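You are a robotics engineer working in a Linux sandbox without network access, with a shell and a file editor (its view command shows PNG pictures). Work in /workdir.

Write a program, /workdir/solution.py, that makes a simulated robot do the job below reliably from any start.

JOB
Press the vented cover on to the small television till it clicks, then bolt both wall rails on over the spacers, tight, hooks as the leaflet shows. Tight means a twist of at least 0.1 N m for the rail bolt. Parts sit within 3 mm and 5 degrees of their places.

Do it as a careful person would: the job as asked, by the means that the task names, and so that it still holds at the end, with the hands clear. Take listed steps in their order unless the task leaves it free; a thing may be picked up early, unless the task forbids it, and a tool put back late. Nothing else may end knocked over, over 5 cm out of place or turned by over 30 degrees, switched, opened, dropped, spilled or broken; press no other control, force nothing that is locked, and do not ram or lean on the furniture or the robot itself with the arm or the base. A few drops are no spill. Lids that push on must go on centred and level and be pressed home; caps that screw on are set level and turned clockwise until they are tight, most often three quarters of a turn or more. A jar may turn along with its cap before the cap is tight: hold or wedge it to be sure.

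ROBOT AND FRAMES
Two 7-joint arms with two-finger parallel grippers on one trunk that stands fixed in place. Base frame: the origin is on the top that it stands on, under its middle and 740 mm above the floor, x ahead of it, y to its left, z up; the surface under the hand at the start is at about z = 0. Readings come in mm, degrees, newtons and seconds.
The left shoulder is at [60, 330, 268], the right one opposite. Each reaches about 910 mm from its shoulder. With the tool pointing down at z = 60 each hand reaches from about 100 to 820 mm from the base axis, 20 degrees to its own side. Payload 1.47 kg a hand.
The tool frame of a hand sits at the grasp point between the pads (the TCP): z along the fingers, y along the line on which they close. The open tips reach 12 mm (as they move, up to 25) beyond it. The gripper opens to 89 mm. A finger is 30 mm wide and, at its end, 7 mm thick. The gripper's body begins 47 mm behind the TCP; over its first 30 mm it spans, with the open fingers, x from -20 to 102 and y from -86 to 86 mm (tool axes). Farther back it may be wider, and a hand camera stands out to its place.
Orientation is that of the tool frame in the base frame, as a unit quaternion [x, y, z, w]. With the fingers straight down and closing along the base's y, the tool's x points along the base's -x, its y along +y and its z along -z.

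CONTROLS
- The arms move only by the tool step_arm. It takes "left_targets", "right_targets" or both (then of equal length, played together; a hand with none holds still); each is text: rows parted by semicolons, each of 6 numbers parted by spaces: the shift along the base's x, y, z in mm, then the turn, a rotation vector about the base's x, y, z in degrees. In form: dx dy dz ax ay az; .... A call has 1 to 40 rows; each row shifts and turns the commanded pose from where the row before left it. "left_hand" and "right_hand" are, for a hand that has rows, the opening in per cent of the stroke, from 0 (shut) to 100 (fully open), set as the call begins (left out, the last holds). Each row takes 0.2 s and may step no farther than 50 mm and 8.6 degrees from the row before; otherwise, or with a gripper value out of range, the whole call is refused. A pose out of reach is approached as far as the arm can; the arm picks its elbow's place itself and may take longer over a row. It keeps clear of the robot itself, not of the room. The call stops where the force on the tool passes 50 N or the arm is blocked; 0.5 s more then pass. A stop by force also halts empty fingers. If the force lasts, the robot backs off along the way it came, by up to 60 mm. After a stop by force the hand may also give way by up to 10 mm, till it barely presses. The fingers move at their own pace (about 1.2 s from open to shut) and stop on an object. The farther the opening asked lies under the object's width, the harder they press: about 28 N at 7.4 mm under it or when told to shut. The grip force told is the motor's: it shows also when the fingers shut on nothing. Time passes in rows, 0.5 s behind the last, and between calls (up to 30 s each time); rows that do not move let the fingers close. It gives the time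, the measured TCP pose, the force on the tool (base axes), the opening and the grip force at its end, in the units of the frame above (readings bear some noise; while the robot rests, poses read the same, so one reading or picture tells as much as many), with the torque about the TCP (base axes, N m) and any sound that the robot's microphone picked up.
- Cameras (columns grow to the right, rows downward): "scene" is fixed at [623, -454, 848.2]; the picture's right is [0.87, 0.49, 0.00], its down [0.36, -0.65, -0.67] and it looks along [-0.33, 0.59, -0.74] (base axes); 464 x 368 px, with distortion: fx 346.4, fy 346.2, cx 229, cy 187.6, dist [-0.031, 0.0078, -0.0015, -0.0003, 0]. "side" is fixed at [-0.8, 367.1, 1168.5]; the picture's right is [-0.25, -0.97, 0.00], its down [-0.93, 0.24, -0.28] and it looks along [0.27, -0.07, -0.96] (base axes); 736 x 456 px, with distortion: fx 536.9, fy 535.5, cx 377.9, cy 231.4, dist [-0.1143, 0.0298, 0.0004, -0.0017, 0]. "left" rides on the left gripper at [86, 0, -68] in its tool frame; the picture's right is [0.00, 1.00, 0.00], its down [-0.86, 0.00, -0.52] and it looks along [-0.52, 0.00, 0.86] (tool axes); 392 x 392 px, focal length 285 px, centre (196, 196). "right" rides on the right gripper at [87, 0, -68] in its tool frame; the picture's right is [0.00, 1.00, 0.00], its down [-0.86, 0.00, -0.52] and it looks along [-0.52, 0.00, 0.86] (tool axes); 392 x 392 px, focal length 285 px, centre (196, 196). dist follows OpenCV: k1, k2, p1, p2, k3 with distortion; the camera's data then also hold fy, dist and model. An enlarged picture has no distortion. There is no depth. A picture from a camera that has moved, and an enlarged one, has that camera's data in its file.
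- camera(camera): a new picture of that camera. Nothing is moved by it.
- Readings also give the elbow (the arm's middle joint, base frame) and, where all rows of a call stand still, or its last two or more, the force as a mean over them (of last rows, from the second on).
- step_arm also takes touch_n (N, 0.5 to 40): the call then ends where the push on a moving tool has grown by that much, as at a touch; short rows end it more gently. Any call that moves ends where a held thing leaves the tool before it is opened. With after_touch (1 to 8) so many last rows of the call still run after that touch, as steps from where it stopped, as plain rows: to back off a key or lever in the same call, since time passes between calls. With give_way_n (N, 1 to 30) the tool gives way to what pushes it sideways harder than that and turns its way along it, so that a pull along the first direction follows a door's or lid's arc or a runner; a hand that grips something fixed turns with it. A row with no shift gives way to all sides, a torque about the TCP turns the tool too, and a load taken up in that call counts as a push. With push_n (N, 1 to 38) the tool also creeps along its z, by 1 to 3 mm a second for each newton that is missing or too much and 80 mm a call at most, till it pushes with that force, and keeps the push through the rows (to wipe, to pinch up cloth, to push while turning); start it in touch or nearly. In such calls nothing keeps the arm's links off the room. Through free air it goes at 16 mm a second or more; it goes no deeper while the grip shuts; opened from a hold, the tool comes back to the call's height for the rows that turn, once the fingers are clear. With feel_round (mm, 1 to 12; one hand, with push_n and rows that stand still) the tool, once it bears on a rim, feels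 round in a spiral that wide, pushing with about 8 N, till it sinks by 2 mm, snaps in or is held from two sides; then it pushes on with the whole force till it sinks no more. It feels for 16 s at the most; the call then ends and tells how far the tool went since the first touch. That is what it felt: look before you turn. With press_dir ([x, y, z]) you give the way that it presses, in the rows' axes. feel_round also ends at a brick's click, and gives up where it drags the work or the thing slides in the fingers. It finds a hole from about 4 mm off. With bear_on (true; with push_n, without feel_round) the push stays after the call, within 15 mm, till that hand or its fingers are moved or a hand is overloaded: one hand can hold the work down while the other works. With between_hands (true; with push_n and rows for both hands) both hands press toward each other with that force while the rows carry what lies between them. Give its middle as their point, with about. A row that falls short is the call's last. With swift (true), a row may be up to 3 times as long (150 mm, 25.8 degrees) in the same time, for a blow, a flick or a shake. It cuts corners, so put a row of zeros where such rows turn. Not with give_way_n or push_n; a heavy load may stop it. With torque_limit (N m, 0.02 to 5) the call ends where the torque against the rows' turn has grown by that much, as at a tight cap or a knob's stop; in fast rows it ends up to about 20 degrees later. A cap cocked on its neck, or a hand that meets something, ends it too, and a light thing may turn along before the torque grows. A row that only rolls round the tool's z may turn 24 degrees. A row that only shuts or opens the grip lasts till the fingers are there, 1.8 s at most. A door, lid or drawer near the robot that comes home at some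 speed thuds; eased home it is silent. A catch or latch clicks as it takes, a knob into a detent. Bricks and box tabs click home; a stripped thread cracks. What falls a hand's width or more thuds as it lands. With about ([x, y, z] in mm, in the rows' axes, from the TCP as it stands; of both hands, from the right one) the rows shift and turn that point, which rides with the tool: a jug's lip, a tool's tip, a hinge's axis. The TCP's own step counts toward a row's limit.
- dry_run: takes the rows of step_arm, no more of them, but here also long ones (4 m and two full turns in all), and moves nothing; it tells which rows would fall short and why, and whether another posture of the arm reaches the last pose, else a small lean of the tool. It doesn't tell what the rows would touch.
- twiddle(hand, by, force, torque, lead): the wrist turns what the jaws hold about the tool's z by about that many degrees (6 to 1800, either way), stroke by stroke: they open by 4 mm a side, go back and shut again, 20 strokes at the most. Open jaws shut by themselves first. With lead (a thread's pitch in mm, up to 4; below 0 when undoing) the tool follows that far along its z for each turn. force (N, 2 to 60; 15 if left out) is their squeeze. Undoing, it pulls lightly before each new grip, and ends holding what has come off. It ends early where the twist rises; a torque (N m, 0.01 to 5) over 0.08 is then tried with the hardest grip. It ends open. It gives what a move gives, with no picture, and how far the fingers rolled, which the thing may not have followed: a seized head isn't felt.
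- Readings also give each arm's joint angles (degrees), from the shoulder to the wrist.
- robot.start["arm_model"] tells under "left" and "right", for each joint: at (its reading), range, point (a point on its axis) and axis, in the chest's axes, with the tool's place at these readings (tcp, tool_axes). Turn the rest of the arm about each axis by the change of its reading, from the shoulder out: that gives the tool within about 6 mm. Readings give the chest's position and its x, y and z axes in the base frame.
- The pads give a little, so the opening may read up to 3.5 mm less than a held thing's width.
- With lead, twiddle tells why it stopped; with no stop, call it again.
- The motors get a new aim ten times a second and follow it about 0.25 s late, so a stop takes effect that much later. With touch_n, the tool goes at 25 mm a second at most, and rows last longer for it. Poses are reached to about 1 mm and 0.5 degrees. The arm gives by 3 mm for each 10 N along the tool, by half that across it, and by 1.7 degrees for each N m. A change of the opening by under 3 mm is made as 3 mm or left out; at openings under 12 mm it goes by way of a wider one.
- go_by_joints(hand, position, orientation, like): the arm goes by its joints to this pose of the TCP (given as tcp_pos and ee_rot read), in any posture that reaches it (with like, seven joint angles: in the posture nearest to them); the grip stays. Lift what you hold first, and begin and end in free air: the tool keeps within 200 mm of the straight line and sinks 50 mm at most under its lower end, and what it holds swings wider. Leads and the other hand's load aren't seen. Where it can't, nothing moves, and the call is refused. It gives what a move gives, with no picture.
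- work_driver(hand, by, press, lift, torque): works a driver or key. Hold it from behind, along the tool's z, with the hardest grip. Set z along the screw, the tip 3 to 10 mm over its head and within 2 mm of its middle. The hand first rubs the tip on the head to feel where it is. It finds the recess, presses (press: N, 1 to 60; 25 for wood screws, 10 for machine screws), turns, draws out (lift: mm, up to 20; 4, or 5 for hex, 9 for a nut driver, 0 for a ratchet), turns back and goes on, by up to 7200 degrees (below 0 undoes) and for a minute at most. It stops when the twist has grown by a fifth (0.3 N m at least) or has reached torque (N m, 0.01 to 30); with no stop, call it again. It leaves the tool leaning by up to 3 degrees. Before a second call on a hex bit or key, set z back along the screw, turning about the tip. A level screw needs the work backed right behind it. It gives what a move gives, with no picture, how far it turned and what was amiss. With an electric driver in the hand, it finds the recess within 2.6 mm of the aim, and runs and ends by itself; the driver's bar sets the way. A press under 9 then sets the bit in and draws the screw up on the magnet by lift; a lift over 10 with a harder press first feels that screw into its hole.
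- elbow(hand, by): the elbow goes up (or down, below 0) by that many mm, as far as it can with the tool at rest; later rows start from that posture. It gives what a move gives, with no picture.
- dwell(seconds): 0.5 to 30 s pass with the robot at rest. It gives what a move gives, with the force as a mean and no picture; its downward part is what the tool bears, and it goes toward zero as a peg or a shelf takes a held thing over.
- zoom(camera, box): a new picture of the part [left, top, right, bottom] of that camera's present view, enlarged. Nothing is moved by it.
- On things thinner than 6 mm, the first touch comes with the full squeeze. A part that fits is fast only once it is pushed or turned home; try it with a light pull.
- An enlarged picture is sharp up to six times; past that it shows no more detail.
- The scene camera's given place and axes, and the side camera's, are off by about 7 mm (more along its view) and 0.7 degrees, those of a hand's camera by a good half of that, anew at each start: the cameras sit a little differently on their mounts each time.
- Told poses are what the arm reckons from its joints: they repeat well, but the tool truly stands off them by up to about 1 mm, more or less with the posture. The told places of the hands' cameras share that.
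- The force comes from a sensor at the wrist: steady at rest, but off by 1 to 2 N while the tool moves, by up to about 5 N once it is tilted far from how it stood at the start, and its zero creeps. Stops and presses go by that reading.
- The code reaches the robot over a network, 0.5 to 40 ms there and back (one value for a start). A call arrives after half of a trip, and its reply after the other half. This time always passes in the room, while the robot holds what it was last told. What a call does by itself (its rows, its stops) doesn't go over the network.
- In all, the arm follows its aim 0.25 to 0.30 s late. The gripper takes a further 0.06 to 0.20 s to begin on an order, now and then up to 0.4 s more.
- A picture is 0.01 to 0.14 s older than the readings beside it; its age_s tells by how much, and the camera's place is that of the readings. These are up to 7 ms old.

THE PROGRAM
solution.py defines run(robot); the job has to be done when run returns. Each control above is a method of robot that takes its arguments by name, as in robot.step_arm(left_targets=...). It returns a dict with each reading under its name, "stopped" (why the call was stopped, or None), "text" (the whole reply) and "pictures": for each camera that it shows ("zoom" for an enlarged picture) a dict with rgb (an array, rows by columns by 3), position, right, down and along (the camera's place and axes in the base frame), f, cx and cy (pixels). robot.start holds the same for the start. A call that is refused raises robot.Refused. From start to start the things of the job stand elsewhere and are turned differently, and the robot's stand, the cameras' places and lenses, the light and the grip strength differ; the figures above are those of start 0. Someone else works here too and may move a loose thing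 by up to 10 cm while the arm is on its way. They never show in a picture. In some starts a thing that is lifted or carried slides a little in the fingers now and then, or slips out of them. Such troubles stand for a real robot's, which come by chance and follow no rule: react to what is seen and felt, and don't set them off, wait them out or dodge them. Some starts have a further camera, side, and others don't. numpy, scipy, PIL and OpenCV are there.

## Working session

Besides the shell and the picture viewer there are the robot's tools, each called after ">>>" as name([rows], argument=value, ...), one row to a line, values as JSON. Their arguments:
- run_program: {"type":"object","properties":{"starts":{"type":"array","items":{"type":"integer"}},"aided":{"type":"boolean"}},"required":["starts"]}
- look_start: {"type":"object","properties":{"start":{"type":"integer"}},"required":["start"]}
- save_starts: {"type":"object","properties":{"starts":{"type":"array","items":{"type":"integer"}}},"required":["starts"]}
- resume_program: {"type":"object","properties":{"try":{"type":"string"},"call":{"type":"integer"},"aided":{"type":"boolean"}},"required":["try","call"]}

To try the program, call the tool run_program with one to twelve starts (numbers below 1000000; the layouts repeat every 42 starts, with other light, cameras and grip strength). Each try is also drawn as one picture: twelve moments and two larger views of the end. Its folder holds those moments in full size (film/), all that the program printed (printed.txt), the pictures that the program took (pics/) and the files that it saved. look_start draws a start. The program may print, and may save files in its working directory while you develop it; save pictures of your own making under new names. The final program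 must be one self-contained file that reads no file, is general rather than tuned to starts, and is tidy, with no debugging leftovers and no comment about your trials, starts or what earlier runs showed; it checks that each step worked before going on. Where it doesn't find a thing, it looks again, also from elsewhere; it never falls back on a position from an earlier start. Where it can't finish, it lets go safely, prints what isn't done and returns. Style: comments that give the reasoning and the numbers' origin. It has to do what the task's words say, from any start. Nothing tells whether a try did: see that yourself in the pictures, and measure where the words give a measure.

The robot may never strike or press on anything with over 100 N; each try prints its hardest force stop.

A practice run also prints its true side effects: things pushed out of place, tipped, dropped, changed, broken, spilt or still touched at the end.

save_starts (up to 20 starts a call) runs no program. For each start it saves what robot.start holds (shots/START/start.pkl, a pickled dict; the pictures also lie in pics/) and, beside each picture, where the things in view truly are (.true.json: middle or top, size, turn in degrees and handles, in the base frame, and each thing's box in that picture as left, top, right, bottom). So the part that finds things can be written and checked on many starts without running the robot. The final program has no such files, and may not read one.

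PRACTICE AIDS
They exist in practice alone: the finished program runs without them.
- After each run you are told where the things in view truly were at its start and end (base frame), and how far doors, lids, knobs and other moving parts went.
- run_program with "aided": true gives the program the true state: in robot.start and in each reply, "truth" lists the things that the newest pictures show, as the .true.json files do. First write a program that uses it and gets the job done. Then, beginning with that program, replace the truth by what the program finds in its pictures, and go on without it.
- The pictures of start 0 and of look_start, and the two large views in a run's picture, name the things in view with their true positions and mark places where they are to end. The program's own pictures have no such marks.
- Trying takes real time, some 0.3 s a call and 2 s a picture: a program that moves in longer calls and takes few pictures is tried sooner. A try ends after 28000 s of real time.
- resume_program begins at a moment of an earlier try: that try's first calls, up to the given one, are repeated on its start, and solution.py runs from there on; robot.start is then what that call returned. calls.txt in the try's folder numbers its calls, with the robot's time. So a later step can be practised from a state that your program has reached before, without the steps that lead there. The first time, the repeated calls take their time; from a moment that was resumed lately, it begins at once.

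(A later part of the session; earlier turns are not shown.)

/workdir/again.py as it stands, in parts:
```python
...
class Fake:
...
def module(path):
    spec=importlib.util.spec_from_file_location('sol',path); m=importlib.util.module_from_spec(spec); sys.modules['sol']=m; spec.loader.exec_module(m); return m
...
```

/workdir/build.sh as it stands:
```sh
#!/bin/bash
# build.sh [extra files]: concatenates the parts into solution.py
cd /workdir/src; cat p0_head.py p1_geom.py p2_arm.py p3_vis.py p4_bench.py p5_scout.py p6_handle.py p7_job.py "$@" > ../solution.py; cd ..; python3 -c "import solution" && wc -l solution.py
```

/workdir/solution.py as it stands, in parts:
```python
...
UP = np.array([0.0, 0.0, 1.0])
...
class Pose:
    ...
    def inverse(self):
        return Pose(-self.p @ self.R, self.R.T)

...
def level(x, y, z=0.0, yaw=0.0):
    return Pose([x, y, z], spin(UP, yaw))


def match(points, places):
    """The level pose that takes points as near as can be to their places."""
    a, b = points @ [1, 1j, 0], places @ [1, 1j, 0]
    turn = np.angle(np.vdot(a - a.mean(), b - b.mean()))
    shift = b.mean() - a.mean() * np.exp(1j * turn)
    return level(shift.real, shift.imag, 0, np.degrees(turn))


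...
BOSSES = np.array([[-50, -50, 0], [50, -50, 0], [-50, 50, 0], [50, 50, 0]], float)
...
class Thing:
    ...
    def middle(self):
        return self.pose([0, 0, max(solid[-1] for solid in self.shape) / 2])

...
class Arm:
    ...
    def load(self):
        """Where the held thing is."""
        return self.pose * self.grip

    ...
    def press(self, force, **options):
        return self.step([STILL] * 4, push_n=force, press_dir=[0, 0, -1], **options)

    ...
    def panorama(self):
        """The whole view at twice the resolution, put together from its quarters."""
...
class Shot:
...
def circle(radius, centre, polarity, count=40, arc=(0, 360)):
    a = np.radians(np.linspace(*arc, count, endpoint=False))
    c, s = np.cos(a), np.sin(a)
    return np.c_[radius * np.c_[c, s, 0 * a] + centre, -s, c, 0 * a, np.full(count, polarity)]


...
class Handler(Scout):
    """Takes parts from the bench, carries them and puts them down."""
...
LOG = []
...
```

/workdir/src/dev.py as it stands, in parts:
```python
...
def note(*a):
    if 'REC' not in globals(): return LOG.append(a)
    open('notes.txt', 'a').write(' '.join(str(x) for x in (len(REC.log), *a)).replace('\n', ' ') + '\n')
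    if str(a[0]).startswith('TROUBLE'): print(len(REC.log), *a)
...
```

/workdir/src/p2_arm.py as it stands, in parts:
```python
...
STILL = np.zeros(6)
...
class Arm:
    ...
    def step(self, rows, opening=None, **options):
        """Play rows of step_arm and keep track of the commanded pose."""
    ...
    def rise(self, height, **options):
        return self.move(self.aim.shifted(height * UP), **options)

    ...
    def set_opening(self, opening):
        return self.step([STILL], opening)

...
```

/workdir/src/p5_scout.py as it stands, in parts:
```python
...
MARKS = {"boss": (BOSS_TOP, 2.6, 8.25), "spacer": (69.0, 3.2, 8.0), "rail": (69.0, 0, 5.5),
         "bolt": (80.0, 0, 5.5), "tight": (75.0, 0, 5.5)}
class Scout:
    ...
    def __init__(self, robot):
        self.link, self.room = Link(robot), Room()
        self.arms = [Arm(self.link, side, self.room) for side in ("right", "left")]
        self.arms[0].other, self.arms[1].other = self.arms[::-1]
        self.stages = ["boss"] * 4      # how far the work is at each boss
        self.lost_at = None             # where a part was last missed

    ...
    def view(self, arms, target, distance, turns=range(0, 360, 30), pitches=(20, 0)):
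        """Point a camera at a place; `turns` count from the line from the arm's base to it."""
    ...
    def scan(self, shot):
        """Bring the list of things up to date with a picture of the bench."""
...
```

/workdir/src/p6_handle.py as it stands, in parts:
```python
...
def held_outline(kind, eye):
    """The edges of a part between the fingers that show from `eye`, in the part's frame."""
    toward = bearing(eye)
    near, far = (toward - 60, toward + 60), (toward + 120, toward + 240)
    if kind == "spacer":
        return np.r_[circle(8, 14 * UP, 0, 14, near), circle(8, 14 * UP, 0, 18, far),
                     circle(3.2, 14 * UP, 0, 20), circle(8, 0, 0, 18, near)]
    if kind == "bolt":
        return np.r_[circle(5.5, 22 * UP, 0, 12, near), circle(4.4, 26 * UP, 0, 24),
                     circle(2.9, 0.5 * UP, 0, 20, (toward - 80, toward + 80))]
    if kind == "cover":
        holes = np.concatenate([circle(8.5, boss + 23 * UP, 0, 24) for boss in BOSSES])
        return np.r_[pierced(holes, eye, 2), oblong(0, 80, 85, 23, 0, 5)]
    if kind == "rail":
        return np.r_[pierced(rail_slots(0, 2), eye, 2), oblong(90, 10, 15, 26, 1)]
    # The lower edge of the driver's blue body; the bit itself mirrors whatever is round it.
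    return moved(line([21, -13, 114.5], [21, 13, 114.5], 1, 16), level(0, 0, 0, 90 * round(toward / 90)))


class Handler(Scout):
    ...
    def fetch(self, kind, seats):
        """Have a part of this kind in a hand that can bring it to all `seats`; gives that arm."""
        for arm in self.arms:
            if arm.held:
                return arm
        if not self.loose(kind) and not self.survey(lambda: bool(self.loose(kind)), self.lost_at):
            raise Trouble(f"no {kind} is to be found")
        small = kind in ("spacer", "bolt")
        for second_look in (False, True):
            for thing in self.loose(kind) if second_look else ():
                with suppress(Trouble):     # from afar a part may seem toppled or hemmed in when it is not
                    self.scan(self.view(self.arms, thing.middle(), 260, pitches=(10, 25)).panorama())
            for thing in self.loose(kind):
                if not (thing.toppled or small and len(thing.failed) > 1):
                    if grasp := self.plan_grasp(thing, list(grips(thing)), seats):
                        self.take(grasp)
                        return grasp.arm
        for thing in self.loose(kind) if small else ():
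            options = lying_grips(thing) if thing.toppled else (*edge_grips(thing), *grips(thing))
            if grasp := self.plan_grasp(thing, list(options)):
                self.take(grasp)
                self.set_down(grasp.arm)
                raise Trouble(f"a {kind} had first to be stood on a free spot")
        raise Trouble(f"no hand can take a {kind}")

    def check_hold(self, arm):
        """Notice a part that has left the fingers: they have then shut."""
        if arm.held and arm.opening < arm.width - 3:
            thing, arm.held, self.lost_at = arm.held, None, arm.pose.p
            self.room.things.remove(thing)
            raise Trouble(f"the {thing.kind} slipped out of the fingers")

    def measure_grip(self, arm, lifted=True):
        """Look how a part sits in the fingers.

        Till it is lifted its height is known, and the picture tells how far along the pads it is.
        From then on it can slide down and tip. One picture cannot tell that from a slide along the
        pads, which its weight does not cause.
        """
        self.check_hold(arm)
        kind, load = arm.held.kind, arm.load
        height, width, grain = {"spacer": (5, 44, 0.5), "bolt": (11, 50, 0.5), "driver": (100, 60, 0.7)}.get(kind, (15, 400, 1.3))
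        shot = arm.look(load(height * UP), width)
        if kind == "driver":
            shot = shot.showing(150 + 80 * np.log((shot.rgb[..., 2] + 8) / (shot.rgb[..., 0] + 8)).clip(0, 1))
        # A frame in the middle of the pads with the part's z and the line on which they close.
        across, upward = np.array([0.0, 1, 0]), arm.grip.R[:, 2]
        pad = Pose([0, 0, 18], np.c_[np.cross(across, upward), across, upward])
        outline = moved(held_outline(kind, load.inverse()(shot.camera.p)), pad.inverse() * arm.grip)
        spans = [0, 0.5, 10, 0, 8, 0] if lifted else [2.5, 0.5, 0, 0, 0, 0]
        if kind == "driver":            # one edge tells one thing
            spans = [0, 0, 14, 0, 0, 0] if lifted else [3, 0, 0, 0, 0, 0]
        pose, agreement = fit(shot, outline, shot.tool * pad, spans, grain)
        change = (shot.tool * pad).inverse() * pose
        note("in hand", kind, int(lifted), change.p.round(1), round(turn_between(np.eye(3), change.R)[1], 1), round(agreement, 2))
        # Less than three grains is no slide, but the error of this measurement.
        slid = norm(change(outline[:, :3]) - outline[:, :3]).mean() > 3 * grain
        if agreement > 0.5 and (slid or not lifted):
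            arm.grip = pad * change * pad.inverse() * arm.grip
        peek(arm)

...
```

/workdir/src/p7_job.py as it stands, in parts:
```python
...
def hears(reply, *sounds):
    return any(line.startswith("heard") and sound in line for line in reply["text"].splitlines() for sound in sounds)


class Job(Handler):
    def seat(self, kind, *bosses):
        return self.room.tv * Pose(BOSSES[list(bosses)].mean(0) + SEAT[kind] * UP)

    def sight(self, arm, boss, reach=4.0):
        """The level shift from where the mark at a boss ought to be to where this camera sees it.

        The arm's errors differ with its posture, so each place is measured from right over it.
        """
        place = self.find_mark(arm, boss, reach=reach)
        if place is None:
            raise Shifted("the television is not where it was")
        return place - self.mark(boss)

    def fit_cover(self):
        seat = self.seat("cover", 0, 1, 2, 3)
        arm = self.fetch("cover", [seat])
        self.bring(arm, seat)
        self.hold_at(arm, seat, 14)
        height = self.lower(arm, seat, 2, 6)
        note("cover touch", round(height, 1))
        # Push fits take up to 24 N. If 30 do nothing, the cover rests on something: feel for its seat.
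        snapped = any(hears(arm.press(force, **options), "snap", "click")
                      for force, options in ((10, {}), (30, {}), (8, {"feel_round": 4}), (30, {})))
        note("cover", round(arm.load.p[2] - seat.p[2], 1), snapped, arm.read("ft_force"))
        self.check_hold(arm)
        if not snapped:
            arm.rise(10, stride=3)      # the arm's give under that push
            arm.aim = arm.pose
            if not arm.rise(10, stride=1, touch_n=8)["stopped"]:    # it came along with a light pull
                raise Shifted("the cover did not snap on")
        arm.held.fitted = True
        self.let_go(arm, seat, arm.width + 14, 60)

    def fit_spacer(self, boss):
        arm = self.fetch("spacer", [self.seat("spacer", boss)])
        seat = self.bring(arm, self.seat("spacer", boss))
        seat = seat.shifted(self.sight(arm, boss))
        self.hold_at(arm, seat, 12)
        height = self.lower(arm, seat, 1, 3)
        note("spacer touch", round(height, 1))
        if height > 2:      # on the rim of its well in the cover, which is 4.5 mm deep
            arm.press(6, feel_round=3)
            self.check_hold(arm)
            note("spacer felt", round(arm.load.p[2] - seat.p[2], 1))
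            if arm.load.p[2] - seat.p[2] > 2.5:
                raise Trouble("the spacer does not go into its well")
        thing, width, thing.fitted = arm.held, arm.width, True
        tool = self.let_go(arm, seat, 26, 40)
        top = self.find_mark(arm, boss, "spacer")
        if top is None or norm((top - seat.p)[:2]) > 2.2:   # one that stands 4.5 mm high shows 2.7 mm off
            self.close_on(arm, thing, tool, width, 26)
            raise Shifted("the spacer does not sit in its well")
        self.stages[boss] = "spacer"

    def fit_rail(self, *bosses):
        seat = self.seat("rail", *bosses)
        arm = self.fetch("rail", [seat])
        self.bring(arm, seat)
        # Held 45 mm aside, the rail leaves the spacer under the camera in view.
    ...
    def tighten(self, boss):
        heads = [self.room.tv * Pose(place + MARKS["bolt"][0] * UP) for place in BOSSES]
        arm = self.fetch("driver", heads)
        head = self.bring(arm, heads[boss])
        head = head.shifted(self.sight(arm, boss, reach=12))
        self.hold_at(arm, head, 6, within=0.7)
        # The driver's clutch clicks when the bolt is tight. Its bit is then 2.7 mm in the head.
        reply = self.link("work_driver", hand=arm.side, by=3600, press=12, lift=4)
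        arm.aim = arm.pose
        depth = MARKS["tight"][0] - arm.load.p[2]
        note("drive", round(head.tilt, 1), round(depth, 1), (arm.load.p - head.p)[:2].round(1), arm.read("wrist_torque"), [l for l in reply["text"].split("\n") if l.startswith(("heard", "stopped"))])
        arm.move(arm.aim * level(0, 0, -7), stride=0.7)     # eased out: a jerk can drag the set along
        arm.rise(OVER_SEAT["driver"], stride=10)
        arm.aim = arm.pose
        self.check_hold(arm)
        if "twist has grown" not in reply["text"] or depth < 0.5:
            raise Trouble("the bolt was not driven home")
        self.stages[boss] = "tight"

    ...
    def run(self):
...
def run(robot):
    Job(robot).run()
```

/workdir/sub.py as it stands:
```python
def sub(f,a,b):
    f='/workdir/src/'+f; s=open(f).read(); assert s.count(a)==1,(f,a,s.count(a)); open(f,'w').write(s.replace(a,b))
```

View /workdir/v/a.png

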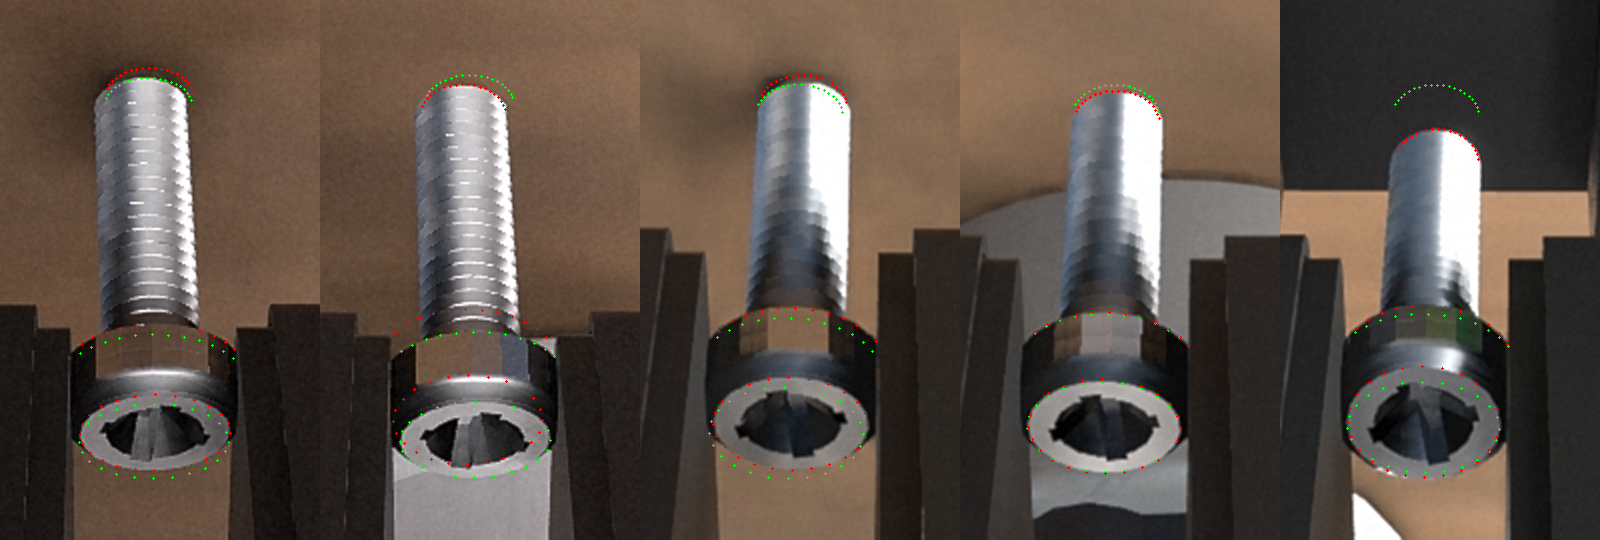

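```bash
cd /workdir && python3 - <<'EOF'
from sub import sub
sub('p6_handle.py','circle(2.9, 0.5 * UP, 0, 20,','circle(2.95, 1.1 * UP, 0, 20,')
sub('p6_handle.py','self.scan(self.view(self.arms, thing.middle(), 260, pitches=(10, 25)).panorama())','self.scan(self.view(self.arms, thing.middle(), 260, pitches=(10, 25, -8, -20)).panorama())')
sub('p7_job.py','''        # Push fits take up to 24 N. If 30 do nothing, the cover rests on something: feel for its seat.
        snapped = any(hears(arm.press(force, **options), "snap", "click")
                      for force, options in ((10, {}), (30, {}), (8, {"feel_round": 4}), (30, {})))''',
'''        # Push fits take up to 24 N. If 35 do nothing, the cover rests on something: feel for its seat.
        snapped = any(hears(arm.press(force, **options), "snap", "click")
                      for force, options in ((10, {}), (30, {}), (35, {}), (8, {"feel_round": 4}), (35, {})))''')
sub('p7_job.py','''    def sight(self, arm, boss, reach=4.0):''','''    def sight(self, arm, boss, reach=6.0):''')
sub('p7_job.py','''        self.stages[boss] = "spacer"
''','''        self.stages[boss] = "spacer"
        # Pressing and feeling can shift the set a little; the four spacers tell where it now is.
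        self.tops[boss] = self.room.tv.inverse()(top)
        if all(stage == "spacer" for stage in self.stages):
            self.room.tv = self.room.tv * match(BOSSES, self.tops)
''')
sub('p5_scout.py','''        self.lost_at = None ''','''        self.tops = BOSSES.copy()       # where each spacer was seen on the set
        self.lost_at = None ''')
sub('p7_job.py','''        depth = MARKS["tight"][0] - arm.load.p[2]
''','''        tool, depth = arm.pose, MARKS["tight"][0] - arm.load.p[2]
''')
sub('p7_job.py','''        self.check_hold(arm)
        if "twist has grown" not in reply["text"] or depth < 0.5:''','''        self.measure_grip(arm)      # the driver may have slid in the fingers on its way down
        depth = max(depth, MARKS["tight"][0] - (tool * arm.grip).p[2])
        if "twist has grown" not in reply["text"] or depth < 0.5:''')
EOF
./build.sh dev.py
cat > /tmp/ih3.py <<'EOF'
import sys; sys.path.insert(0,'/workdir')
import numpy as np, again as A, io, contextlib, pickle, os
# collect all in-hand measurements (shot, outline-less state) for offline experiments
def go(d):
    m=A.module(d+'/solution.py'); m.peek=lambda a:None
    f=A.Fake(d,9999); job=m.Job(f); out=[]
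    fit0=m.fit
    def fit(shot,outline,start,spans,grain):
        pose,ag=fit0(shot,outline,start,spans,grain)
        if sys._getframe(1).f_code.co_name=='measure_grip':
            L=sys._getframe(1).f_locals; arm=L['arm']
            P=lambda p:(p.p,p.R)
            out.append(dict(d=d,n=f.n,kind=L['kind'],lifted=L['lifted'],rgb=shot.rgb.astype(np.float16),f=shot.f,centre=shot.centre,tool=P(shot.tool),cam=P(shot.camera),opening=shot.opening,grip=P(arm.grip),ag=ag))
        return pose,ag
    m.fit=fit; m.note=lambda *a:None
    with contextlib.redirect_stdout(io.StringIO()):
        try: job.run()
        except A.End: pass
    pickle.dump(out,open('/tmp/ih_'+os.path.basename(d)+'.pkl','wb'))
if __name__=='__main__':
    from multiprocessing import Pool
    with Pool(2,maxtasksperchild=1) as p: p.map(go,sys.argv[1:],1)
EOF
OMP_NUM_THREADS=1 timeout 570 python3 /tmp/ih3.py runs/028_* runs/025_start12[479] runs/025_start13[014]; ls -la /tmp/ih_*.pkl | wc -l
```

```text
1903 solution.py
14
```

```bash
cd /workdir && cat > /tmp/ih4.py <<'EOF'
import sys,glob,pickle; sys.path.insert(0,'/workdir')
import numpy as np, again as A
m=A.module('solution.py'); m.peek=lambda a:None
class FA:
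    pass
res=[]
for fn in sorted(glob.glob('/tmp/ih_*.pkl')):
    arm=FA(); arm.width=0; arm.opening=50
    for r in pickle.load(open(fn,'rb')):
        if r['kind'] not in sys.argv[1:]: continue
        tool=m.Pose(*r['tool']); shot=m.Shot(r['rgb'].astype(np.float32),r['f'],r['centre'],tool,m.Pose(*r['cam']),r['opening'])
        if not r['lifted']: arm.grip=m.Pose(*r['grip'])
        arm.held=m.Thing(r['kind'],m.level(0,0)); arm.load=tool*arm.grip; arm.look=lambda *a:shot
        m.LOG.clear(); h=m.Handler.__new__(m.Handler)
        h.measure_grip(arm,r['lifted'])
        _,k,l,p,t,ag=m.LOG[-1]; pitch=round(np.degrees(np.arcsin(tool.R[2,0])),-1)
        res.append((k,l,pitch,p[0],p[2],t,ag))
        if l and (abs(p[2])>0.9 or abs(t)>2.2 or ag<.6): print(r['d'][5:],r['n'],k,pitch,p,t,ag)
import collections
g=collections.defaultdict(list)
for k,l,pi,*v in res: g[(k,l,pi)].append(v)
for k in sorted(g): print(k,len(g[k]),np.median(g[k],0).round(2),np.std(g[k],0).round(2))
EOF
python3 /tmp/ih4.py bolt spacer
```

```text
025_start127 99 spacer -0.0 [0.  0.  1.7] 0.1 0.77
025_start127 122 spacer 0.0 [0.  0.1 1.6] 0.0 0.89
025_start127 253 bolt 30.0 [0.  0.7 1.1] 0.4 0.7
025_start127 302 bolt -10.0 [-0.  -0.1  0. ] -9.5 0.98
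025_start129 318 bolt 0.0 [0.  0.  6.5] 0.4 0.96
025_start129 331 bolt 0.0 [ 0. -0.  1.] -0.8 0.98
028_start132 288 bolt -20.0 [ 0.   0.6 -0.8] -4.6 0.8
028_start132 291 bolt -10.0 [ 0.  -0.6  0.9] 3.6 0.8
028_start132 365 bolt 0.0 [0.  0.  1.4] -1.1 0.89
028_start137 401 bolt -30.0 [ 0.  -0.3 -0.5] 4.1 0.5
028_start140 327 bolt 40.0 [ 0.   0.1 -1.3] -0.5 0.68
028_start140 330 bolt 40.0 [-0.   0.  -1.5] -0.7 0.71
028_start155 352 bolt -30.0 [ 0.  -0.1 -0.5] 2.7 0.82
028_start165 286 bolt -20.0 [ 0.  -0.5 -0.7] -3.6 0.73
028_start165 289 bolt -10.0 [0.  0.4 0.8] 2.6 0.82
('bolt', 0, np.float64(-30.0)) 2 [-2.05  0.    0.    0.7 ] [0.85 0.   0.   0.24]
('bolt', 0, np.float64(-20.0)) 5 [-1.    0.    0.    0.79] [0.34 0.   0.   0.08]
('bolt', 0, np.float64(-10.0)) 6 [-0.8   0.    0.    0.87] [0.3  0.   0.   0.08]
('bolt', 0, np.float64(-0.0)) 32 [-0.4   0.    0.    0.93] [0.56 0.   0.   0.08]
('bolt', 0, np.float64(10.0)) 4 [-0.6   0.    0.    0.88] [0.42 0.   0.   0.08]
('bolt', 0, np.float64(20.0)) 2 [-0.15  0.    0.    0.89] [0.45 0.   0.   0.  ]
('bolt', 0, np.float64(30.0)) 3 [0.2  0.   0.   0.96] [0.17 0.   0.   0.12]
('bolt', 0, np.float64(40.0)) 1 [-0.1   0.    0.    0.61] [0. 0. 0. 0.]
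('bolt', 1, np.float64(-30.0)) 4 [ 0.   -0.5   1.3   0.84] [0.   0.28 1.89 0.16]
('bolt', 1, np.float64(-20.0)) 7 [ 0.   0.  -0.7  0.8] [0.   0.33 1.69 0.08]
('bolt', 1, np.float64(-10.0)) 15 [ 0.    0.   -0.5   0.98] [0.   0.31 2.74 0.09]
('bolt', 1, np.float64(-0.0)) 65 [ 0.    0.   -0.3   0.96] [0.   0.83 0.38 0.05]
('bolt', 1, np.float64(10.0)) 8 [ 0.   -0.05 -0.45  0.97] [0.   0.22 0.26 0.08]
('bolt', 1, np.float64(20.0)) 4 [ 0.    0.   -0.05  0.85] [0.   0.13 0.29 0.07]
('bolt', 1, np.float64(30.0)) 6 [ 0.   -0.2  -0.1   0.96] [0.   0.55 0.35 0.12]
('bolt', 1, np.float64(40.0)) 2 [ 0.  -1.4 -0.6  0.7] [0.   0.1  0.1  0.01]
('spacer', 0, np.float64(-30.0)) 5 [0.1  0.   0.   0.89] [0.54 0.   0.   0.05]
('spacer', 0, np.float64(-20.0)) 1 [-0.3   0.    0.    0.97] [0. 0. 0. 0.]
('spacer', 0, np.float64(-10.0)) 5 [-0.1   0.    0.    0.94] [0.27 0.   0.   0.02]
('spacer', 0, np.float64(-0.0)) 46 [0.   0.   0.   0.89] [0.26 0.   0.   0.07]
('spacer', 1, np.float64(-30.0)) 10 [ 0.    0.   -0.2   0.92] [0.   0.06 0.28 0.06]
('spacer', 1, np.float64(-20.0)) 2 [0.   0.   0.15 0.95] [0.   0.   0.05 0.02]
('spacer', 1, np.float64(-10.0)) 10 [ 0.    0.   -0.15  0.94] [0.   0.   0.26 0.03]
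('spacer', 1, np.float64(-0.0)) 92 [0.   0.   0.   0.86] [0.   0.25 0.25 0.08]
```

```bash
cd /workdir && cat > /tmp/ih5.py <<'EOF'
import sys,glob,pickle; sys.path.insert(0,'/workdir')
import numpy as np, again as A
m=A.module('solution.py'); m.peek=lambda a:None
class FA: pass
fit0=m.fit; last={}
def fit(shot,outline,start,spans,grain):
    last['n']=fit0(shot,outline,start,np.minimum(spans,grain),grain)[1]
    return fit0(shot,outline,start,spans,grain)
m.fit=fit
for fn in sorted(glob.glob('/tmp/ih_*.pkl')):
    arm=FA(); arm.width=0; arm.opening=50
    for r in pickle.load(open(fn,'rb')):
        if r['kind'] not in sys.argv[1:]: continue
        tool=m.Pose(*r['tool']); shot=m.Shot(r['rgb'].astype(np.float32),r['f'],r['centre'],tool,m.Pose(*r['cam']),r['opening'])
        if not r['lifted'] or r['kind'] in ('cover','rail'): arm.grip=m.Pose(*r['grip'])
        arm.held=m.Thing(r['kind'],m.level(0,0)); arm.load=tool*arm.grip; arm.look=lambda *a:shot
        m.LOG.clear(); h=m.Handler.__new__(m.Handler)
        h.measure_grip(arm,r['lifted'])
        _,k,l,p,t,ag=m.LOG[-1]; pitch=round(np.degrees(np.arcsin(tool.R[2,0])),-1)
        if l and (abs(p[2])>1.2 or abs(t)>2.2 or ag<.4): print(r['d'][5:],r['n'],k,pitch,p,t,ag,'narrow',round(last['n'],2))
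EOF
python3 /tmp/ih5.py bolt spacer rail cover
```

```text
025_start124 75 cover 0.0 [0. 0. 2.] 0.5 0.66 narrow 0.66
025_start124 78 cover -0.0 [-0.  -0.1  1.8] 0.3 0.68 narrow 0.65
025_start124 208 rail 0.0 [ 0.  -0.1  1.4] -1.1 0.95 narrow 1.03
025_start127 99 spacer -0.0 [0.  0.  1.7] 0.1 0.77 narrow 0.77
025_start127 122 spacer 0.0 [0.  0.1 1.6] 0.0 0.89 narrow 0.9
025_start127 302 bolt -10.0 [-0.  -0.1  0. ] -9.5 0.98 narrow 0.45
025_start129 114 cover -10.0 [ 0.  -0.2 -3.3] 0.1 0.59 narrow 0.57
025_start129 318 bolt 0.0 [0.  0.  6.5] 0.4 0.96 narrow 0.41
025_start130 87 cover -0.0 [0.  0.2 2. ] 0.5 0.49 narrow 0.47
025_start130 90 cover 0.0 [-0.   0.2  2.2] 0.6 0.47 narrow 0.48
025_start131 105 cover 0.0 [0.  0.  1.3] 0.6 0.48 narrow 0.49
025_start131 263 rail 10.0 [-0.   0.  -1.4] 1.4 0.87 narrow 0.97
025_start134 85 cover -0.0 [ 0.  -0.2  1.6] 0.7 0.62 narrow 0.62
028_start126 111 cover 0.0 [0.  0.1 1.9] 0.3 0.58 narrow 0.57
028_start126 114 cover 0.0 [-0.   0.3  1.8] 0.2 0.58 narrow 0.57
028_start132 288 bolt -20.0 [ 0.   0.6 -0.8] -4.6 0.8 narrow 0.77
028_start132 291 bolt -10.0 [ 0.  -0.6  0.9] 3.6 0.8 narrow 0.66
028_start132 365 bolt 0.0 [0.  0.  1.4] -1.1 0.89 narrow 0.88
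028_start133 75 cover -0.0 [-0.   0.1  1.7] 0.5 0.53 narrow 0.55
028_start137 104 cover 0.0 [ 0.  -0.   1.3] 0.7 0.46 narrow 0.47
028_start137 401 bolt -30.0 [ 0.  -0.3 -0.5] 4.1 0.5 narrow 0.88
028_start140 73 cover -0.0 [-0.   0.3  1.4] 0.4 0.45 narrow 0.44
028_start140 76 cover -0.0 [-0.   0.3  1.7] 0.7 0.45 narrow 0.46
028_start140 202 rail -0.0 [ 0.   0.2 -0.1] -3.8 0.82 narrow 0.93
028_start140 327 bolt 40.0 [ 0.   0.1 -1.3] -0.5 0.68 narrow 0.7
028_start140 330 bolt 40.0 [-0.   0.  -1.5] -0.7 0.71 narrow 0.73
028_start155 352 bolt -30.0 [ 0.  -0.1 -0.5] 2.7 0.82 narrow 0.8
028_start165 286 bolt -20.0 [ 0.  -0.5 -0.7] -3.6 0.73 narrow 0.86
028_start165 289 bolt -10.0 [0.  0.4 0.8] 2.6 0.82 narrow 0.73
```

```bash
cd /workdir && python3 - <<'EOF'
from sub import sub
sub('p6_handle.py','''        pose, agreement = fit(shot, outline, shot.tool * pad, spans, grain)
        change =''','''        pose, agreement = fit(shot, outline, shot.tool * pad, spans, grain)
        if lifted:      # a glint can pass for an edge: a far-off fit has to be clearly the better one
            close_by = fit(shot, outline, shot.tool * pad, np.minimum(spans, grain), grain)
            pose, agreement = close_by if close_by[1] > agreement - 0.1 else (pose, agreement)
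        change =''')
EOF
./build.sh dev.py; python3 /tmp/ih4.py bolt spacer driver | grep start
```

```text
1906 solution.py
025_start124 371 driver 0.0 [0. 0. 0.] 0.0 0.0
025_start124 373 driver 0.0 [0. 0. 0.] 0.0 0.0
025_start124 380 driver 0.0 [0. 0. 0.] 0.0 0.0
025_start124 387 driver 0.0 [0. 0. 0.] 0.0 0.0
025_start124 395 driver 0.0 [0. 0. 0.] 0.0 0.0
025_start124 403 driver -0.0 [0. 0. 0.] 0.0 0.0
025_start127 99 spacer -0.0 [-0.   0.   1.7] 0.1 0.77
025_start127 122 spacer 0.0 [0.  0.1 1.6] -0.0 0.9
025_start127 302 bolt -10.0 [-0.  -0.1  0. ] -9.5 0.98
025_start127 346 driver 0.0 [0. 0. 0.] 0.0 0.0
025_start127 348 driver -0.0 [0. 0. 0.] 0.0 0.0
025_start127 355 driver -0.0 [0. 0. 0.] 0.0 0.0
025_start127 363 driver -0.0 [0. 0. 0.] 0.0 0.0
025_start127 371 driver 0.0 [0. 0. 0.] 0.0 0.0
025_start127 378 driver 0.0 [0. 0. 0.] 0.0 0.0
025_start129 318 bolt 0.0 [0.  0.  6.5] 0.4 0.96
025_start129 331 bolt 0.0 [ 0. -0.  1.] -0.8 1.0
025_start129 465 driver 0.0 [0. 0. 0.] 0.0 0.0
025_start129 467 driver -0.0 [0. 0. 0.] 0.0 0.0
025_start129 474 driver -0.0 [0. 0. 0.] 0.0 0.0
025_start129 481 driver 0.0 [0. 0. 0.] 0.0 0.0
025_start129 488 driver -0.0 [0. 0. 0.] 0.0 0.0
025_start129 497 driver -0.0 [0. 0. 0.] 0.0 0.0
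025_start130 372 driver 0.0 [0. 0. 0.] 0.0 0.0
025_start130 374 driver -0.0 [0. 0. 0.] 0.0 0.0
025_start130 381 driver -0.0 [0. 0. 0.] 0.0 0.0
025_start130 388 driver 0.0 [0. 0. 0.] 0.0 0.0
025_start130 398 driver 0.0 [0. 0. 0.] 0.0 0.0
025_start130 407 driver -0.0 [0. 0. 0.] 0.0 0.0
025_start131 186 spacer -0.0 [ 0. -0. -0.] -0.0 0.59
025_start131 384 driver 0.0 [0. 0. 0.] 0.0 0.0
025_start131 387 driver 0.0 [0. 0. 0.] 0.0 0.0
025_start131 394 driver -0.0 [0. 0. 0.] 0.0 0.0
025_start131 403 driver -0.0 [0. 0. 0.] 0.0 0.0
025_start131 410 driver 0.0 [0. 0. 0.] 0.0 0.0
025_start131 417 driver 0.0 [0. 0. 0.] 0.0 0.0
025_start134 388 driver -0.0 [0. 0. 0.] 0.0 0.0
025_start134 390 driver 0.0 [0. 0. 0.] 0.0 0.0
025_start134 397 driver -0.0 [0. 0. 0.] 0.0 0.0
025_start134 405 driver -0.0 [0. 0. 0.] 0.0 0.0
025_start134 412 driver 0.0 [0. 0. 0.] 0.0 0.0
025_start134 420 driver 0.0 [0. 0. 0.] 0.0 0.0
028_start126 433 driver -0.0 [0. 0. 0.] 0.0 0.0
028_start126 435 driver -0.0 [0. 0. 0.] 0.0 0.0
028_start126 442 driver -0.0 [0. 0. 0.] 0.0 0.0
028_start126 449 driver -0.0 [0. 0. 0.] 0.0 0.0
028_start126 456 driver 0.0 [0. 0. 0.] 0.0 0.0
028_start126 465 driver -0.0 [0. 0. 0.] 0.0 0.0
028_start132 365 bolt 0.0 [0.  0.  1.4] -1.1 0.88
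028_start132 386 driver 0.0 [0. 0. 0.] 0.0 0.0
028_start132 388 driver -0.0 [0. 0. 0.] 0.0 0.0
028_start132 396 driver -0.0 [0. 0. 0.] 0.0 0.0
028_start132 403 driver -0.0 [0. 0. 0.] 0.0 0.0
028_start132 410 driver 0.0 [0. 0. 0.] 0.0 0.0
028_start132 417 driver 0.0 [0. 0. 0.] 0.0 0.0
028_start132 425 driver -0.0 [0. 0. 0.] 0.0 0.0
028_start133 404 driver 0.0 [0. 0. 0.] 0.0 0.0
028_start133 407 driver -0.0 [0. 0. 0.] 0.0 0.0
028_start133 414 driver -0.0 [0. 0. 0.] 0.0 0.0
028_start133 421 driver -0.0 [0. 0. 0.] 0.0 0.0
028_start133 429 driver -0.0 [0. 0. 0.] 0.0 0.0
028_start133 437 driver -0.0 [0. 0. 0.] 0.0 0.0
028_start137 401 bolt -30.0 [ 0.   0.1 -1. ] -0.5 0.88
028_start137 443 driver -0.0 [0. 0. 0.] 0.0 0.0
028_start137 445 driver 0.0 [0. 0. 0.] 0.0 0.0
028_start137 452 driver -0.0 [0. 0. 0.] 0.0 0.0
028_start137 460 driver -0.0 [0. 0. 0.] 0.0 0.0
028_start137 467 driver -0.0 [0. 0. 0.] 0.0 0.0
028_start137 475 driver 0.0 [0. 0. 0.] 0.0 0.0
028_start140 327 bolt 40.0 [ 0.   0.1 -1.1] -0.4 0.7
028_start140 330 bolt 40.0 [ 0.   0.  -1.4] -0.6 0.73
028_start140 377 driver 0.0 [0. 0. 0.] 0.0 0.0
028_start140 379 driver 0.0 [0. 0. 0.] 0.0 0.0
028_start140 386 driver 0.0 [0. 0. 0.] 0.0 0.0
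028_start140 393 driver 0.0 [0. 0. 0.] 0.0 0.0
028_start140 400 driver -0.0 [0. 0. 0.] 0.0 0.0
028_start140 407 driver 0.0 [0. 0. 0.] 0.0 0.0
028_start155 352 bolt -30.0 [ 0.  -0.2 -0.4] 2.5 0.8
028_start155 383 driver 0.0 [0. 0. 0.] 0.0 0.0
028_start155 386 driver -0.0 [0. 0. 0.] 0.0 0.0
028_start155 393 driver -0.0 [0. 0. 0.] 0.0 0.0
028_start155 400 driver 0.0 [0. 0. 0.] 0.0 0.0
028_start155 407 driver -0.0 [0. 0. 0.] 0.0 0.0
028_start155 418 driver 0.0 [0. 0. 0.] 0.0 0.0
028_start165 366 driver 0.0 [0. 0. 0.] 0.0 0.0
028_start165 368 driver 0.0 [0. 0. 0.] 0.0 0.0
028_start165 375 driver 0.0 [0. 0. 0.] 0.0 0.0
028_start165 382 driver 0.0 [0. 0. 0.] 0.0 0.0
028_start165 390 driver 0.0 [0. 0. 0.] 0.0 0.0
028_start165 399 driver -0.0 [0. 0. 0.] 0.0 0.0
```

```bash
cd /workdir
cat > src/x_drop.py <<'EOF'
# ===== development only: let go of a part once in each step, to practise the recovery
import random
DROPS = {'spacer': (8, 60), 'bolt': (8, 60)}
_persist, _take = Job.persist, Handler.take
def persist(self, step, *a):
    self.drop = True
    return _persist(self, step, *a)
def take(self, grasp):
    was_toppled = grasp.thing.toppled
    _take(self, grasp)
    kind, arm = grasp.thing.kind, grasp.arm
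    if self.drop and kind in DROPS and not was_toppled:
        self.drop = False
        h = random.uniform(*DROPS[kind])
        arm.rise(h - arm.load.p[2] + arm.home.p[2])
        note('DROP', kind, round(h), arm.load.p.round())
        arm.step([STILL] + [np.r_[0, 0, 30, 0, 0, 0]] * 2, arm.width + 8); arm.set_opening(0)
        self.check_hold(arm)
Job.persist, Handler.take = persist, take
EOF
./build.sh dev.py x_drop.py
```

```text
1925 solution.py
```

>>> run_program(starts=[149,141,142,143], aided=true)

```text
start 149: the program ran to its end; ended at 846 s after 708 calls; force stops 0; side effects: none; picture: runs/029_start149/film.png
truly, at the start (base frame, mm): rail spacer middle [365.0, 583.0, 7.0], turned -2.0 degrees; rail spacer middle [355.0, 499.0, 7.0], turned -40.0 degrees; rail spacer middle [304.0, 489.0, 7.0], turned 1.0 degrees; rail spacer middle [134.0, 268.0, 7.0], turned -28.0 degrees; short wall rail middle [421.0, -252.0, 13.0], turned -3.0 degrees; short wall rail middle [265.0, -293.0, 13.0], turned 73.0 degrees; vented cover middle [106.0, 578.0, 19.0], turned 105.0 degrees; rail bolt middle [173.0, -73.0, 13.0], turned -107.0 degrees; rail bolt middle [58.0, -49.0, 13.0], turned 14.0 degrees; rail bolt middle [122.0, -146.0, 13.0], turned 55.0 degrees; rail bolt middle [440.0, -118.0, 13.0], turned 6.0 degrees; electric cross screwdriver middle [531.0, -126.0, 159.0], turned -121.0 degrees; way bar (green end pushed in: it drives in; red: o middle [527.0, -123.0, 108.0], slid to 5.0 (shut -5.0, open 5.0); electric cross screwdriver shaft middle [531.0, -126.0, 55.0], turned to 0.0 degrees (shut 0.0, open 360.0); tool block middle [532.0, -126.0, 35.0], turned -121.0 degrees; leaflet middle [631.0, 210.0, 133.0],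 turned -90.0 degrees
truly, at the end (base frame, mm): rail spacer middle [401.0, 159.0, 62.0], turned -84.0 degrees; rail spacer middle [300.0, 160.0, 62.0], turned -160.0 degrees; rail spacer middle [401.0, 259.0, 62.0], turned -47.0 degrees; rail spacer middle [300.0, 259.0, 62.0], turned 1.0 degrees; short wall rail middle [351.0, 260.0, 82.0], turned -90.0 degrees; short wall rail middle [350.0, 159.0, 82.0], turned -90.0 degrees; vented cover middle [350.0, 210.0, 56.0], turned -90.0 degrees; rail bolt middle [400.0, 160.0, 62.0], turned -176.0 degrees; rail bolt middle [400.0, 260.0, 62.0], turned -72.0 degrees; rail bolt middle [300.0, 160.0, 62.0], turned -50.0 degrees; rail bolt middle [300.0, 260.0, 62.0], turned 136.0 degrees
truly, parts that move: way bar (green end pushed in: it drives in; red: o slides from -5 (shut) to 5 (open) mm: 5 at the start, 5 to 5 on the way, 5 at the end; electric cross screwdriver shaft turns from 0 (shut) to 360 (open) degrees: 0 at the start, -8793.2 to 0 on the way, -8793.2 at the end
103 TROUBLE fit_spacer (0,) the spacer slipped out of the fingers
142 TROUBLE fit_spacer (1,) the spacer slipped out of the fingers
188 TROUBLE fit_spacer (2,) the spacer slipped out of the fingers
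213 TROUBLE fit_spacer (2,) a spacer had first to be stood on a free spot
267 TROUBLE fit_spacer (3,) the spacer slipped out of the fingers
384 TROUBLE fit_bolt (0,) the bolt slipped out of the fingers
430 TROUBLE fit_bolt (1,) the bolt slipped out of the fingers
432 TROUBLE fit_bolt (1,) go_by_joints was refused: it found no way there; nothing moved
435 TROUBLE fit_bolt (1,) go_by_joints was refused: it found no way there; nothing moved
497 TROUBLE fit_bolt (2,) the bolt slipped out of the fingers
544 TROUBLE fit_bolt (3,) the bolt slipped out of the fingers
Done: the cover is on and both rails are bolted tight.
calls 637 cpu 63

start 141: the program ran to its end; ended at 1022 s after 992 calls; force stops 0; side effects: none; picture: runs/029_start141/film.png
truly, at the start (base frame, mm): rail spacer middle [526.0, 466.0, 7.0], turned -74.0 degrees; rail spacer middle [366.0, 309.0, 7.0], turned -84.0 degrees; rail spacer middle [467.0, 433.0, 7.0], turned 22.0 degrees; rail spacer middle [531.0, 369.0, 7.0], turned 24.0 degrees; short wall rail middle [191.0, -223.0, 13.0], turned 84.0 degrees; short wall rail middle [321.0, -292.0, 13.0], turned 91.0 degrees; vented cover middle [310.0, 420.0, 19.0], turned -87.0 degrees; rail bolt middle [184.0, -448.0, 13.0], turned 164.0 degrees; rail bolt middle [431.0, -435.0, 13.0], turned 70.0 degrees; rail bolt middle [488.0, -376.0, 13.0], turned 17.0 degrees; rail bolt middle [176.0, -329.0, 13.0], turned -154.0 degrees; electric cross screwdriver middle [506.0, -269.0, 159.0], turned -57.0 degrees; way bar (green end pushed in: it drives in; red: o middle [502.0, -271.0, 108.0], slid to 5.0 (shut -5.0, open 5.0); electric cross screwdriver shaft middle [506.0, -269.0, 55.0], turned to 0.0 degrees (shut 0.0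, open 360.0); small television middle [357.0, 60.0, 33.0], turned -90.0 degrees; tool block middle [507.0, -268.0, 35.0], turned -57.0 degrees
truly, at the end (base frame, mm): rail spacer middle [400.0, 9.0, 62.0], turned -137.0 degrees; rail spacer middle [366.0, 309.0, 7.0], turned -84.0 degrees; rail spacer middle [300.0, 110.0, 62.0], turned -38.0 degrees; rail spacer middle [300.0, 11.0, 62.0], turned -52.0 degrees; short wall rail middle [191.0, -223.0, 13.0], turned 84.0 degrees; short wall rail middle [321.0, -292.0, 13.0], turned 91.0 degrees; vented cover middle [350.0, 60.0, 56.0], turned -90.0 degrees; rail bolt middle [184.0, -448.0, 13.0], turned 164.0 degrees; rail bolt middle [431.0, -435.0, 13.0], turned 70.0 degrees; rail bolt middle [488.0, -376.0, 13.0], turned 17.0 degrees; rail bolt middle [176.0, -329.0, 13.0], turned -154.0 degrees
truly, parts that move: way bar (green end pushed in: it drives in; red: o slides from -5 (shut) to 5 (open) mm: 5 at the start, 5 to 5 on the way, 5 at the end; electric cross screwdriver shaft turns from 0 (shut) to 360 (open) degrees: 0 at the start, 0 to 0 on the way, 0 at the end
172 TROUBLE fit_spacer (0,) the spacer slipped out of the fingers
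216 TROUBLE fit_spacer (1,) the spacer slipped out of the fingers
263 TROUBLE fit_spacer (2,) the spacer slipped out of the fingers
377 TROUBLE fit_spacer (3,) no spacer is to be found
462 TROUBLE fit_spacer (3,) no spacer is to be found
546 TROUBLE fit_spacer (3,) no spacer is to be found
629 TROUBLE fit_spacer (3,) no spacer is to be found
713 TROUBLE fit_spacer (3,) no spacer is to be found
797 TROUBLE fit_spacer (3,) no spacer is to be found
880 TROUBLE fit_spacer (3,) no spacer is to be found
963 TROUBLE fit_spacer (3,) no spacer is to be found
Stopped, as no spacer is to be found. Not done: set spacer 4, lay the left rail, lay the right rail, put in bolt 1, put in bolt 2, put in bolt 3, put in bolt 4, tighten bolt 1, tighten bolt 2, tighten bolt 3, tighten bolt 4, put the driver back
calls 964 cpu 294

start 142: the program ran to its end; ended at 357 s after 346 calls; force stops 0; side effects: none; picture: runs/029_start142/film.png
truly, at the start (base frame, mm): rail spacer middle [524.0, 516.0, 7.0], turned 5.0 degrees; rail spacer middle [458.0, 665.0, 7.0], turned -75.0 degrees; rail spacer middle [449.0, 439.0, 7.0], turned -165.0 degrees; rail spacer middle [491.0, 473.0, 7.0], turned 12.0 degrees; short wall rail middle [292.0, -157.0, 13.0], turned 89.0 degrees; short wall rail middle [330.0, -248.0, 13.0], turned 89.0 degrees; vented cover middle [217.0, 483.0, 19.0], turned 11.0 degrees; rail bolt middle [421.0, -197.0, 13.0], turned 48.0 degrees; rail bolt middle [263.0, -392.0, 13.0], turned -13.0 degrees; electric cross screwdriver middle [494.0, -210.0, 159.0], turned -77.0 degrees; way bar (green end pushed in: it drives in; red: o middle [489.0, -211.0, 108.0], slid to 5.0 (shut -5.0, open 5.0); leaflet middle [631.0, 110.0, 133.0],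 turned -90.0 degrees; small television middle [357.0, 110.0, 33.0], turned -90.0 degrees; electric cross screwdriver shaft middle [494.0, -210.0, 55.0], turned to 0.0 degrees (shut 0.0, open 360.0); tool block middle [495.0, -210.0, 35.0], turned -77.0 degrees; cross screwdriver middle [638.0, 447.0, 15.0], turned -73.0 degrees
truly, at the end (base frame, mm): rail spacer middle [300.0, 59.0, 62.0], turned -39.0 degrees; rail spacer middle [300.0, 160.0, 62.0], turned 178.0 degrees; rail spacer middle [401.0, 59.0, 62.0], turned 120.0 degrees; rail spacer middle [505.0, 466.0, 7.0], turned 69.0 degrees; short wall rail middle [292.0, -157.0, 13.0], turned 89.0 degrees; short wall rail middle [330.0, -248.0, 13.0], turned 89.0 degrees; vented cover middle [350.0, 110.0, 56.0], turned -90.0 degrees; rail bolt middle [421.0, -197.0, 13.0], turned 48.0 degrees; rail bolt middle [263.0, -392.0, 13.0], turned -13.0 degrees; rail bolt middle [203.0, -210.0, 13.0], turned 105.0 degrees; coin middle [170.0, 892.0, 209.0], turned -90.0 degrees; coin middle [120.0, 902.0, 209.0], turned -90.0 degrees
truly, parts that move: way bar (green end pushed in: it drives in; red: o slides from -5 (shut) to 5 (open) mm: 5 at the start, 5 to 5 on the way, 5 at the end; electric cross screwdriver shaft turns from 0 (shut) to 360 (open) degrees: 0 at the start, 0 to 0 on the way, 0 at the end
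99 TROUBLE fit_spacer (0,) the spacer slipped out of the fingers
148 TROUBLE fit_spacer (1,) the spacer slipped out of the fingers
190 TROUBLE fit_spacer (2,) the spacer slipped out of the fingers
242 TROUBLE fit_spacer (3,) the spacer slipped out of the fingers
255 TROUBLE fit_spacer (3,) the spacer is not where it was
264 TROUBLE fit_spacer (3,) the spacer is not where it was
273 TROUBLE fit_spacer (3,) the spacer is not where it was
282 TROUBLE fit_spacer (3,) the spacer is not where it was
291 TROUBLE fit_spacer (3,) the spacer is not where it was
302 TROUBLE fit_spacer (3,) the spacer is not where it was
312 TROUBLE fit_spacer (3,) the spacer is not where it was
Stopped, as the spacer is not where it was. Not done: set spacer 4, lay the left rail, lay the right rail, put in bolt 1, put in bolt 2, put in bolt 3, put in bolt 4, tighten bolt 1, tighten bolt 2, tighten bolt 3, tighten bolt 4, put the driver back
calls 316 cpu 43

start 143: the program ran to its end; ended at 590 s after 620 calls; force stops 0; side effects: none; picture: runs/029_start143/film.png
truly, at the start (base frame, mm): rail spacer middle [333.0, 323.0, 7.0], turned 65.0 degrees; rail spacer middle [420.0, 531.0, 7.0], turned -70.0 degrees; rail spacer middle [471.0, 397.0, 7.0], turned 126.0 degrees; rail spacer middle [245.0, 328.0, 7.0], turned 41.0 degrees; short wall rail middle [279.0, -228.0, 13.0], turned -87.0 degrees; short wall rail middle [287.0, -300.0, 13.0], turned 94.0 degrees; vented cover middle [171.0, 480.0, 19.0], turned 175.0 degrees; rail bolt middle [537.0, -345.0, 13.0], turned 171.0 degrees; rail bolt middle [405.0, -433.0, 13.0], turned -37.0 degrees; rail bolt middle [111.0, -73.0, 13.0], turned 143.0 degrees; rail bolt middle [191.0, -424.0, 13.0], turned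 -173.0 degrees; electric cross screwdriver middle [551.0, -241.0, 159.0], turned -65.0 degrees; way bar (green end pushed in: it drives in; red: o middle [547.0, -243.0, 108.0], slid to 5.0 (shut -5.0, open 5.0); electric cross screwdriver shaft middle [552.0, -241.0, 55.0], turned to 0.0 degrees (shut 0.0, open 360.0); tool block middle [552.0, -241.0, 35.0], turned -65.0 degrees; small television middle [357.0, 60.0, 33.0], turned -90.0 degrees
truly, at the end (base frame, mm): rail spacer middle [400.0, 110.0, 62.0], turned 39.0 degrees; rail spacer middle [300.0, 109.0, 62.0], turned -157.0 degrees; rail spacer middle [401.0, 10.0, 62.0], turned 16.0 degrees; rail spacer middle [300.0, 10.0, 62.0], turned -4.0 degrees; short wall rail middle [351.0, 110.0, 82.0], turned -89.0 degrees; short wall rail middle [350.0, 10.0, 82.0], turned -90.0 degrees; vented cover middle [350.0, 60.0, 56.0], turned -90.0 degrees; rail bolt middle [300.0, 110.0, 67.0], turned 100.0 degrees; rail bolt middle [400.0, 10.0, 67.0], turned 109.0 degrees; rail bolt middle [251.0, -438.0, 4.0], turned -179.0 degrees; job card middle [-20.0, 882.0, 208.0], turned 0.0 degrees
truly, parts that move: way bar (green end pushed in: it drives in; red: o slides from -5 (shut) to 5 (open) mm: 5 at the start, 5 to 5 on the way, 5 at the end; electric cross screwdriver shaft turns from 0 (shut) to 360 (open) degrees: 0 at the start, 0 to 0 on the way, 0 at the end
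97 TROUBLE fit_spacer (0,) the spacer slipped out of the fingers
108 TROUBLE fit_spacer (0,) the spacer has been moved
154 TROUBLE fit_spacer (1,) the spacer slipped out of the fingers
194 TROUBLE fit_spacer (2,) the spacer slipped out of the fingers
243 TROUBLE fit_spacer (3,) the spacer slipped out of the fingers
371 TROUBLE fit_bolt (0,) the bolt slipped out of the fingers
422 TROUBLE fit_bolt (1,) the bolt slipped out of the fingers
471 TROUBLE fit_bolt (2,) the bolt slipped out of the fingers
519 TROUBLE fit_bolt (3,) the bolt slipped out of the fingers
530 TROUBLE fit_bolt (3,) no hand can take a bolt
535 TROUBLE fit_bolt (3,) no hand can take a bolt
540 TROUBLE fit_bolt (3,) no hand can take a bolt
545 TROUBLE fit_bolt (3,) no hand can take a bolt
550 TROUBLE fit_bolt (3,) no hand can take a bolt
555 TROUBLE fit_bolt (3,) no hand can take a bolt
560 TROUBLE fit_bolt (3,) no hand can take a bolt
Stopped, as no hand can take a bolt. Not done: put in bolt 4, tighten bolt 1, tighten bolt 2, tighten bolt 3, tighten bolt 4, put the driver back
calls 561 cpu 61
```

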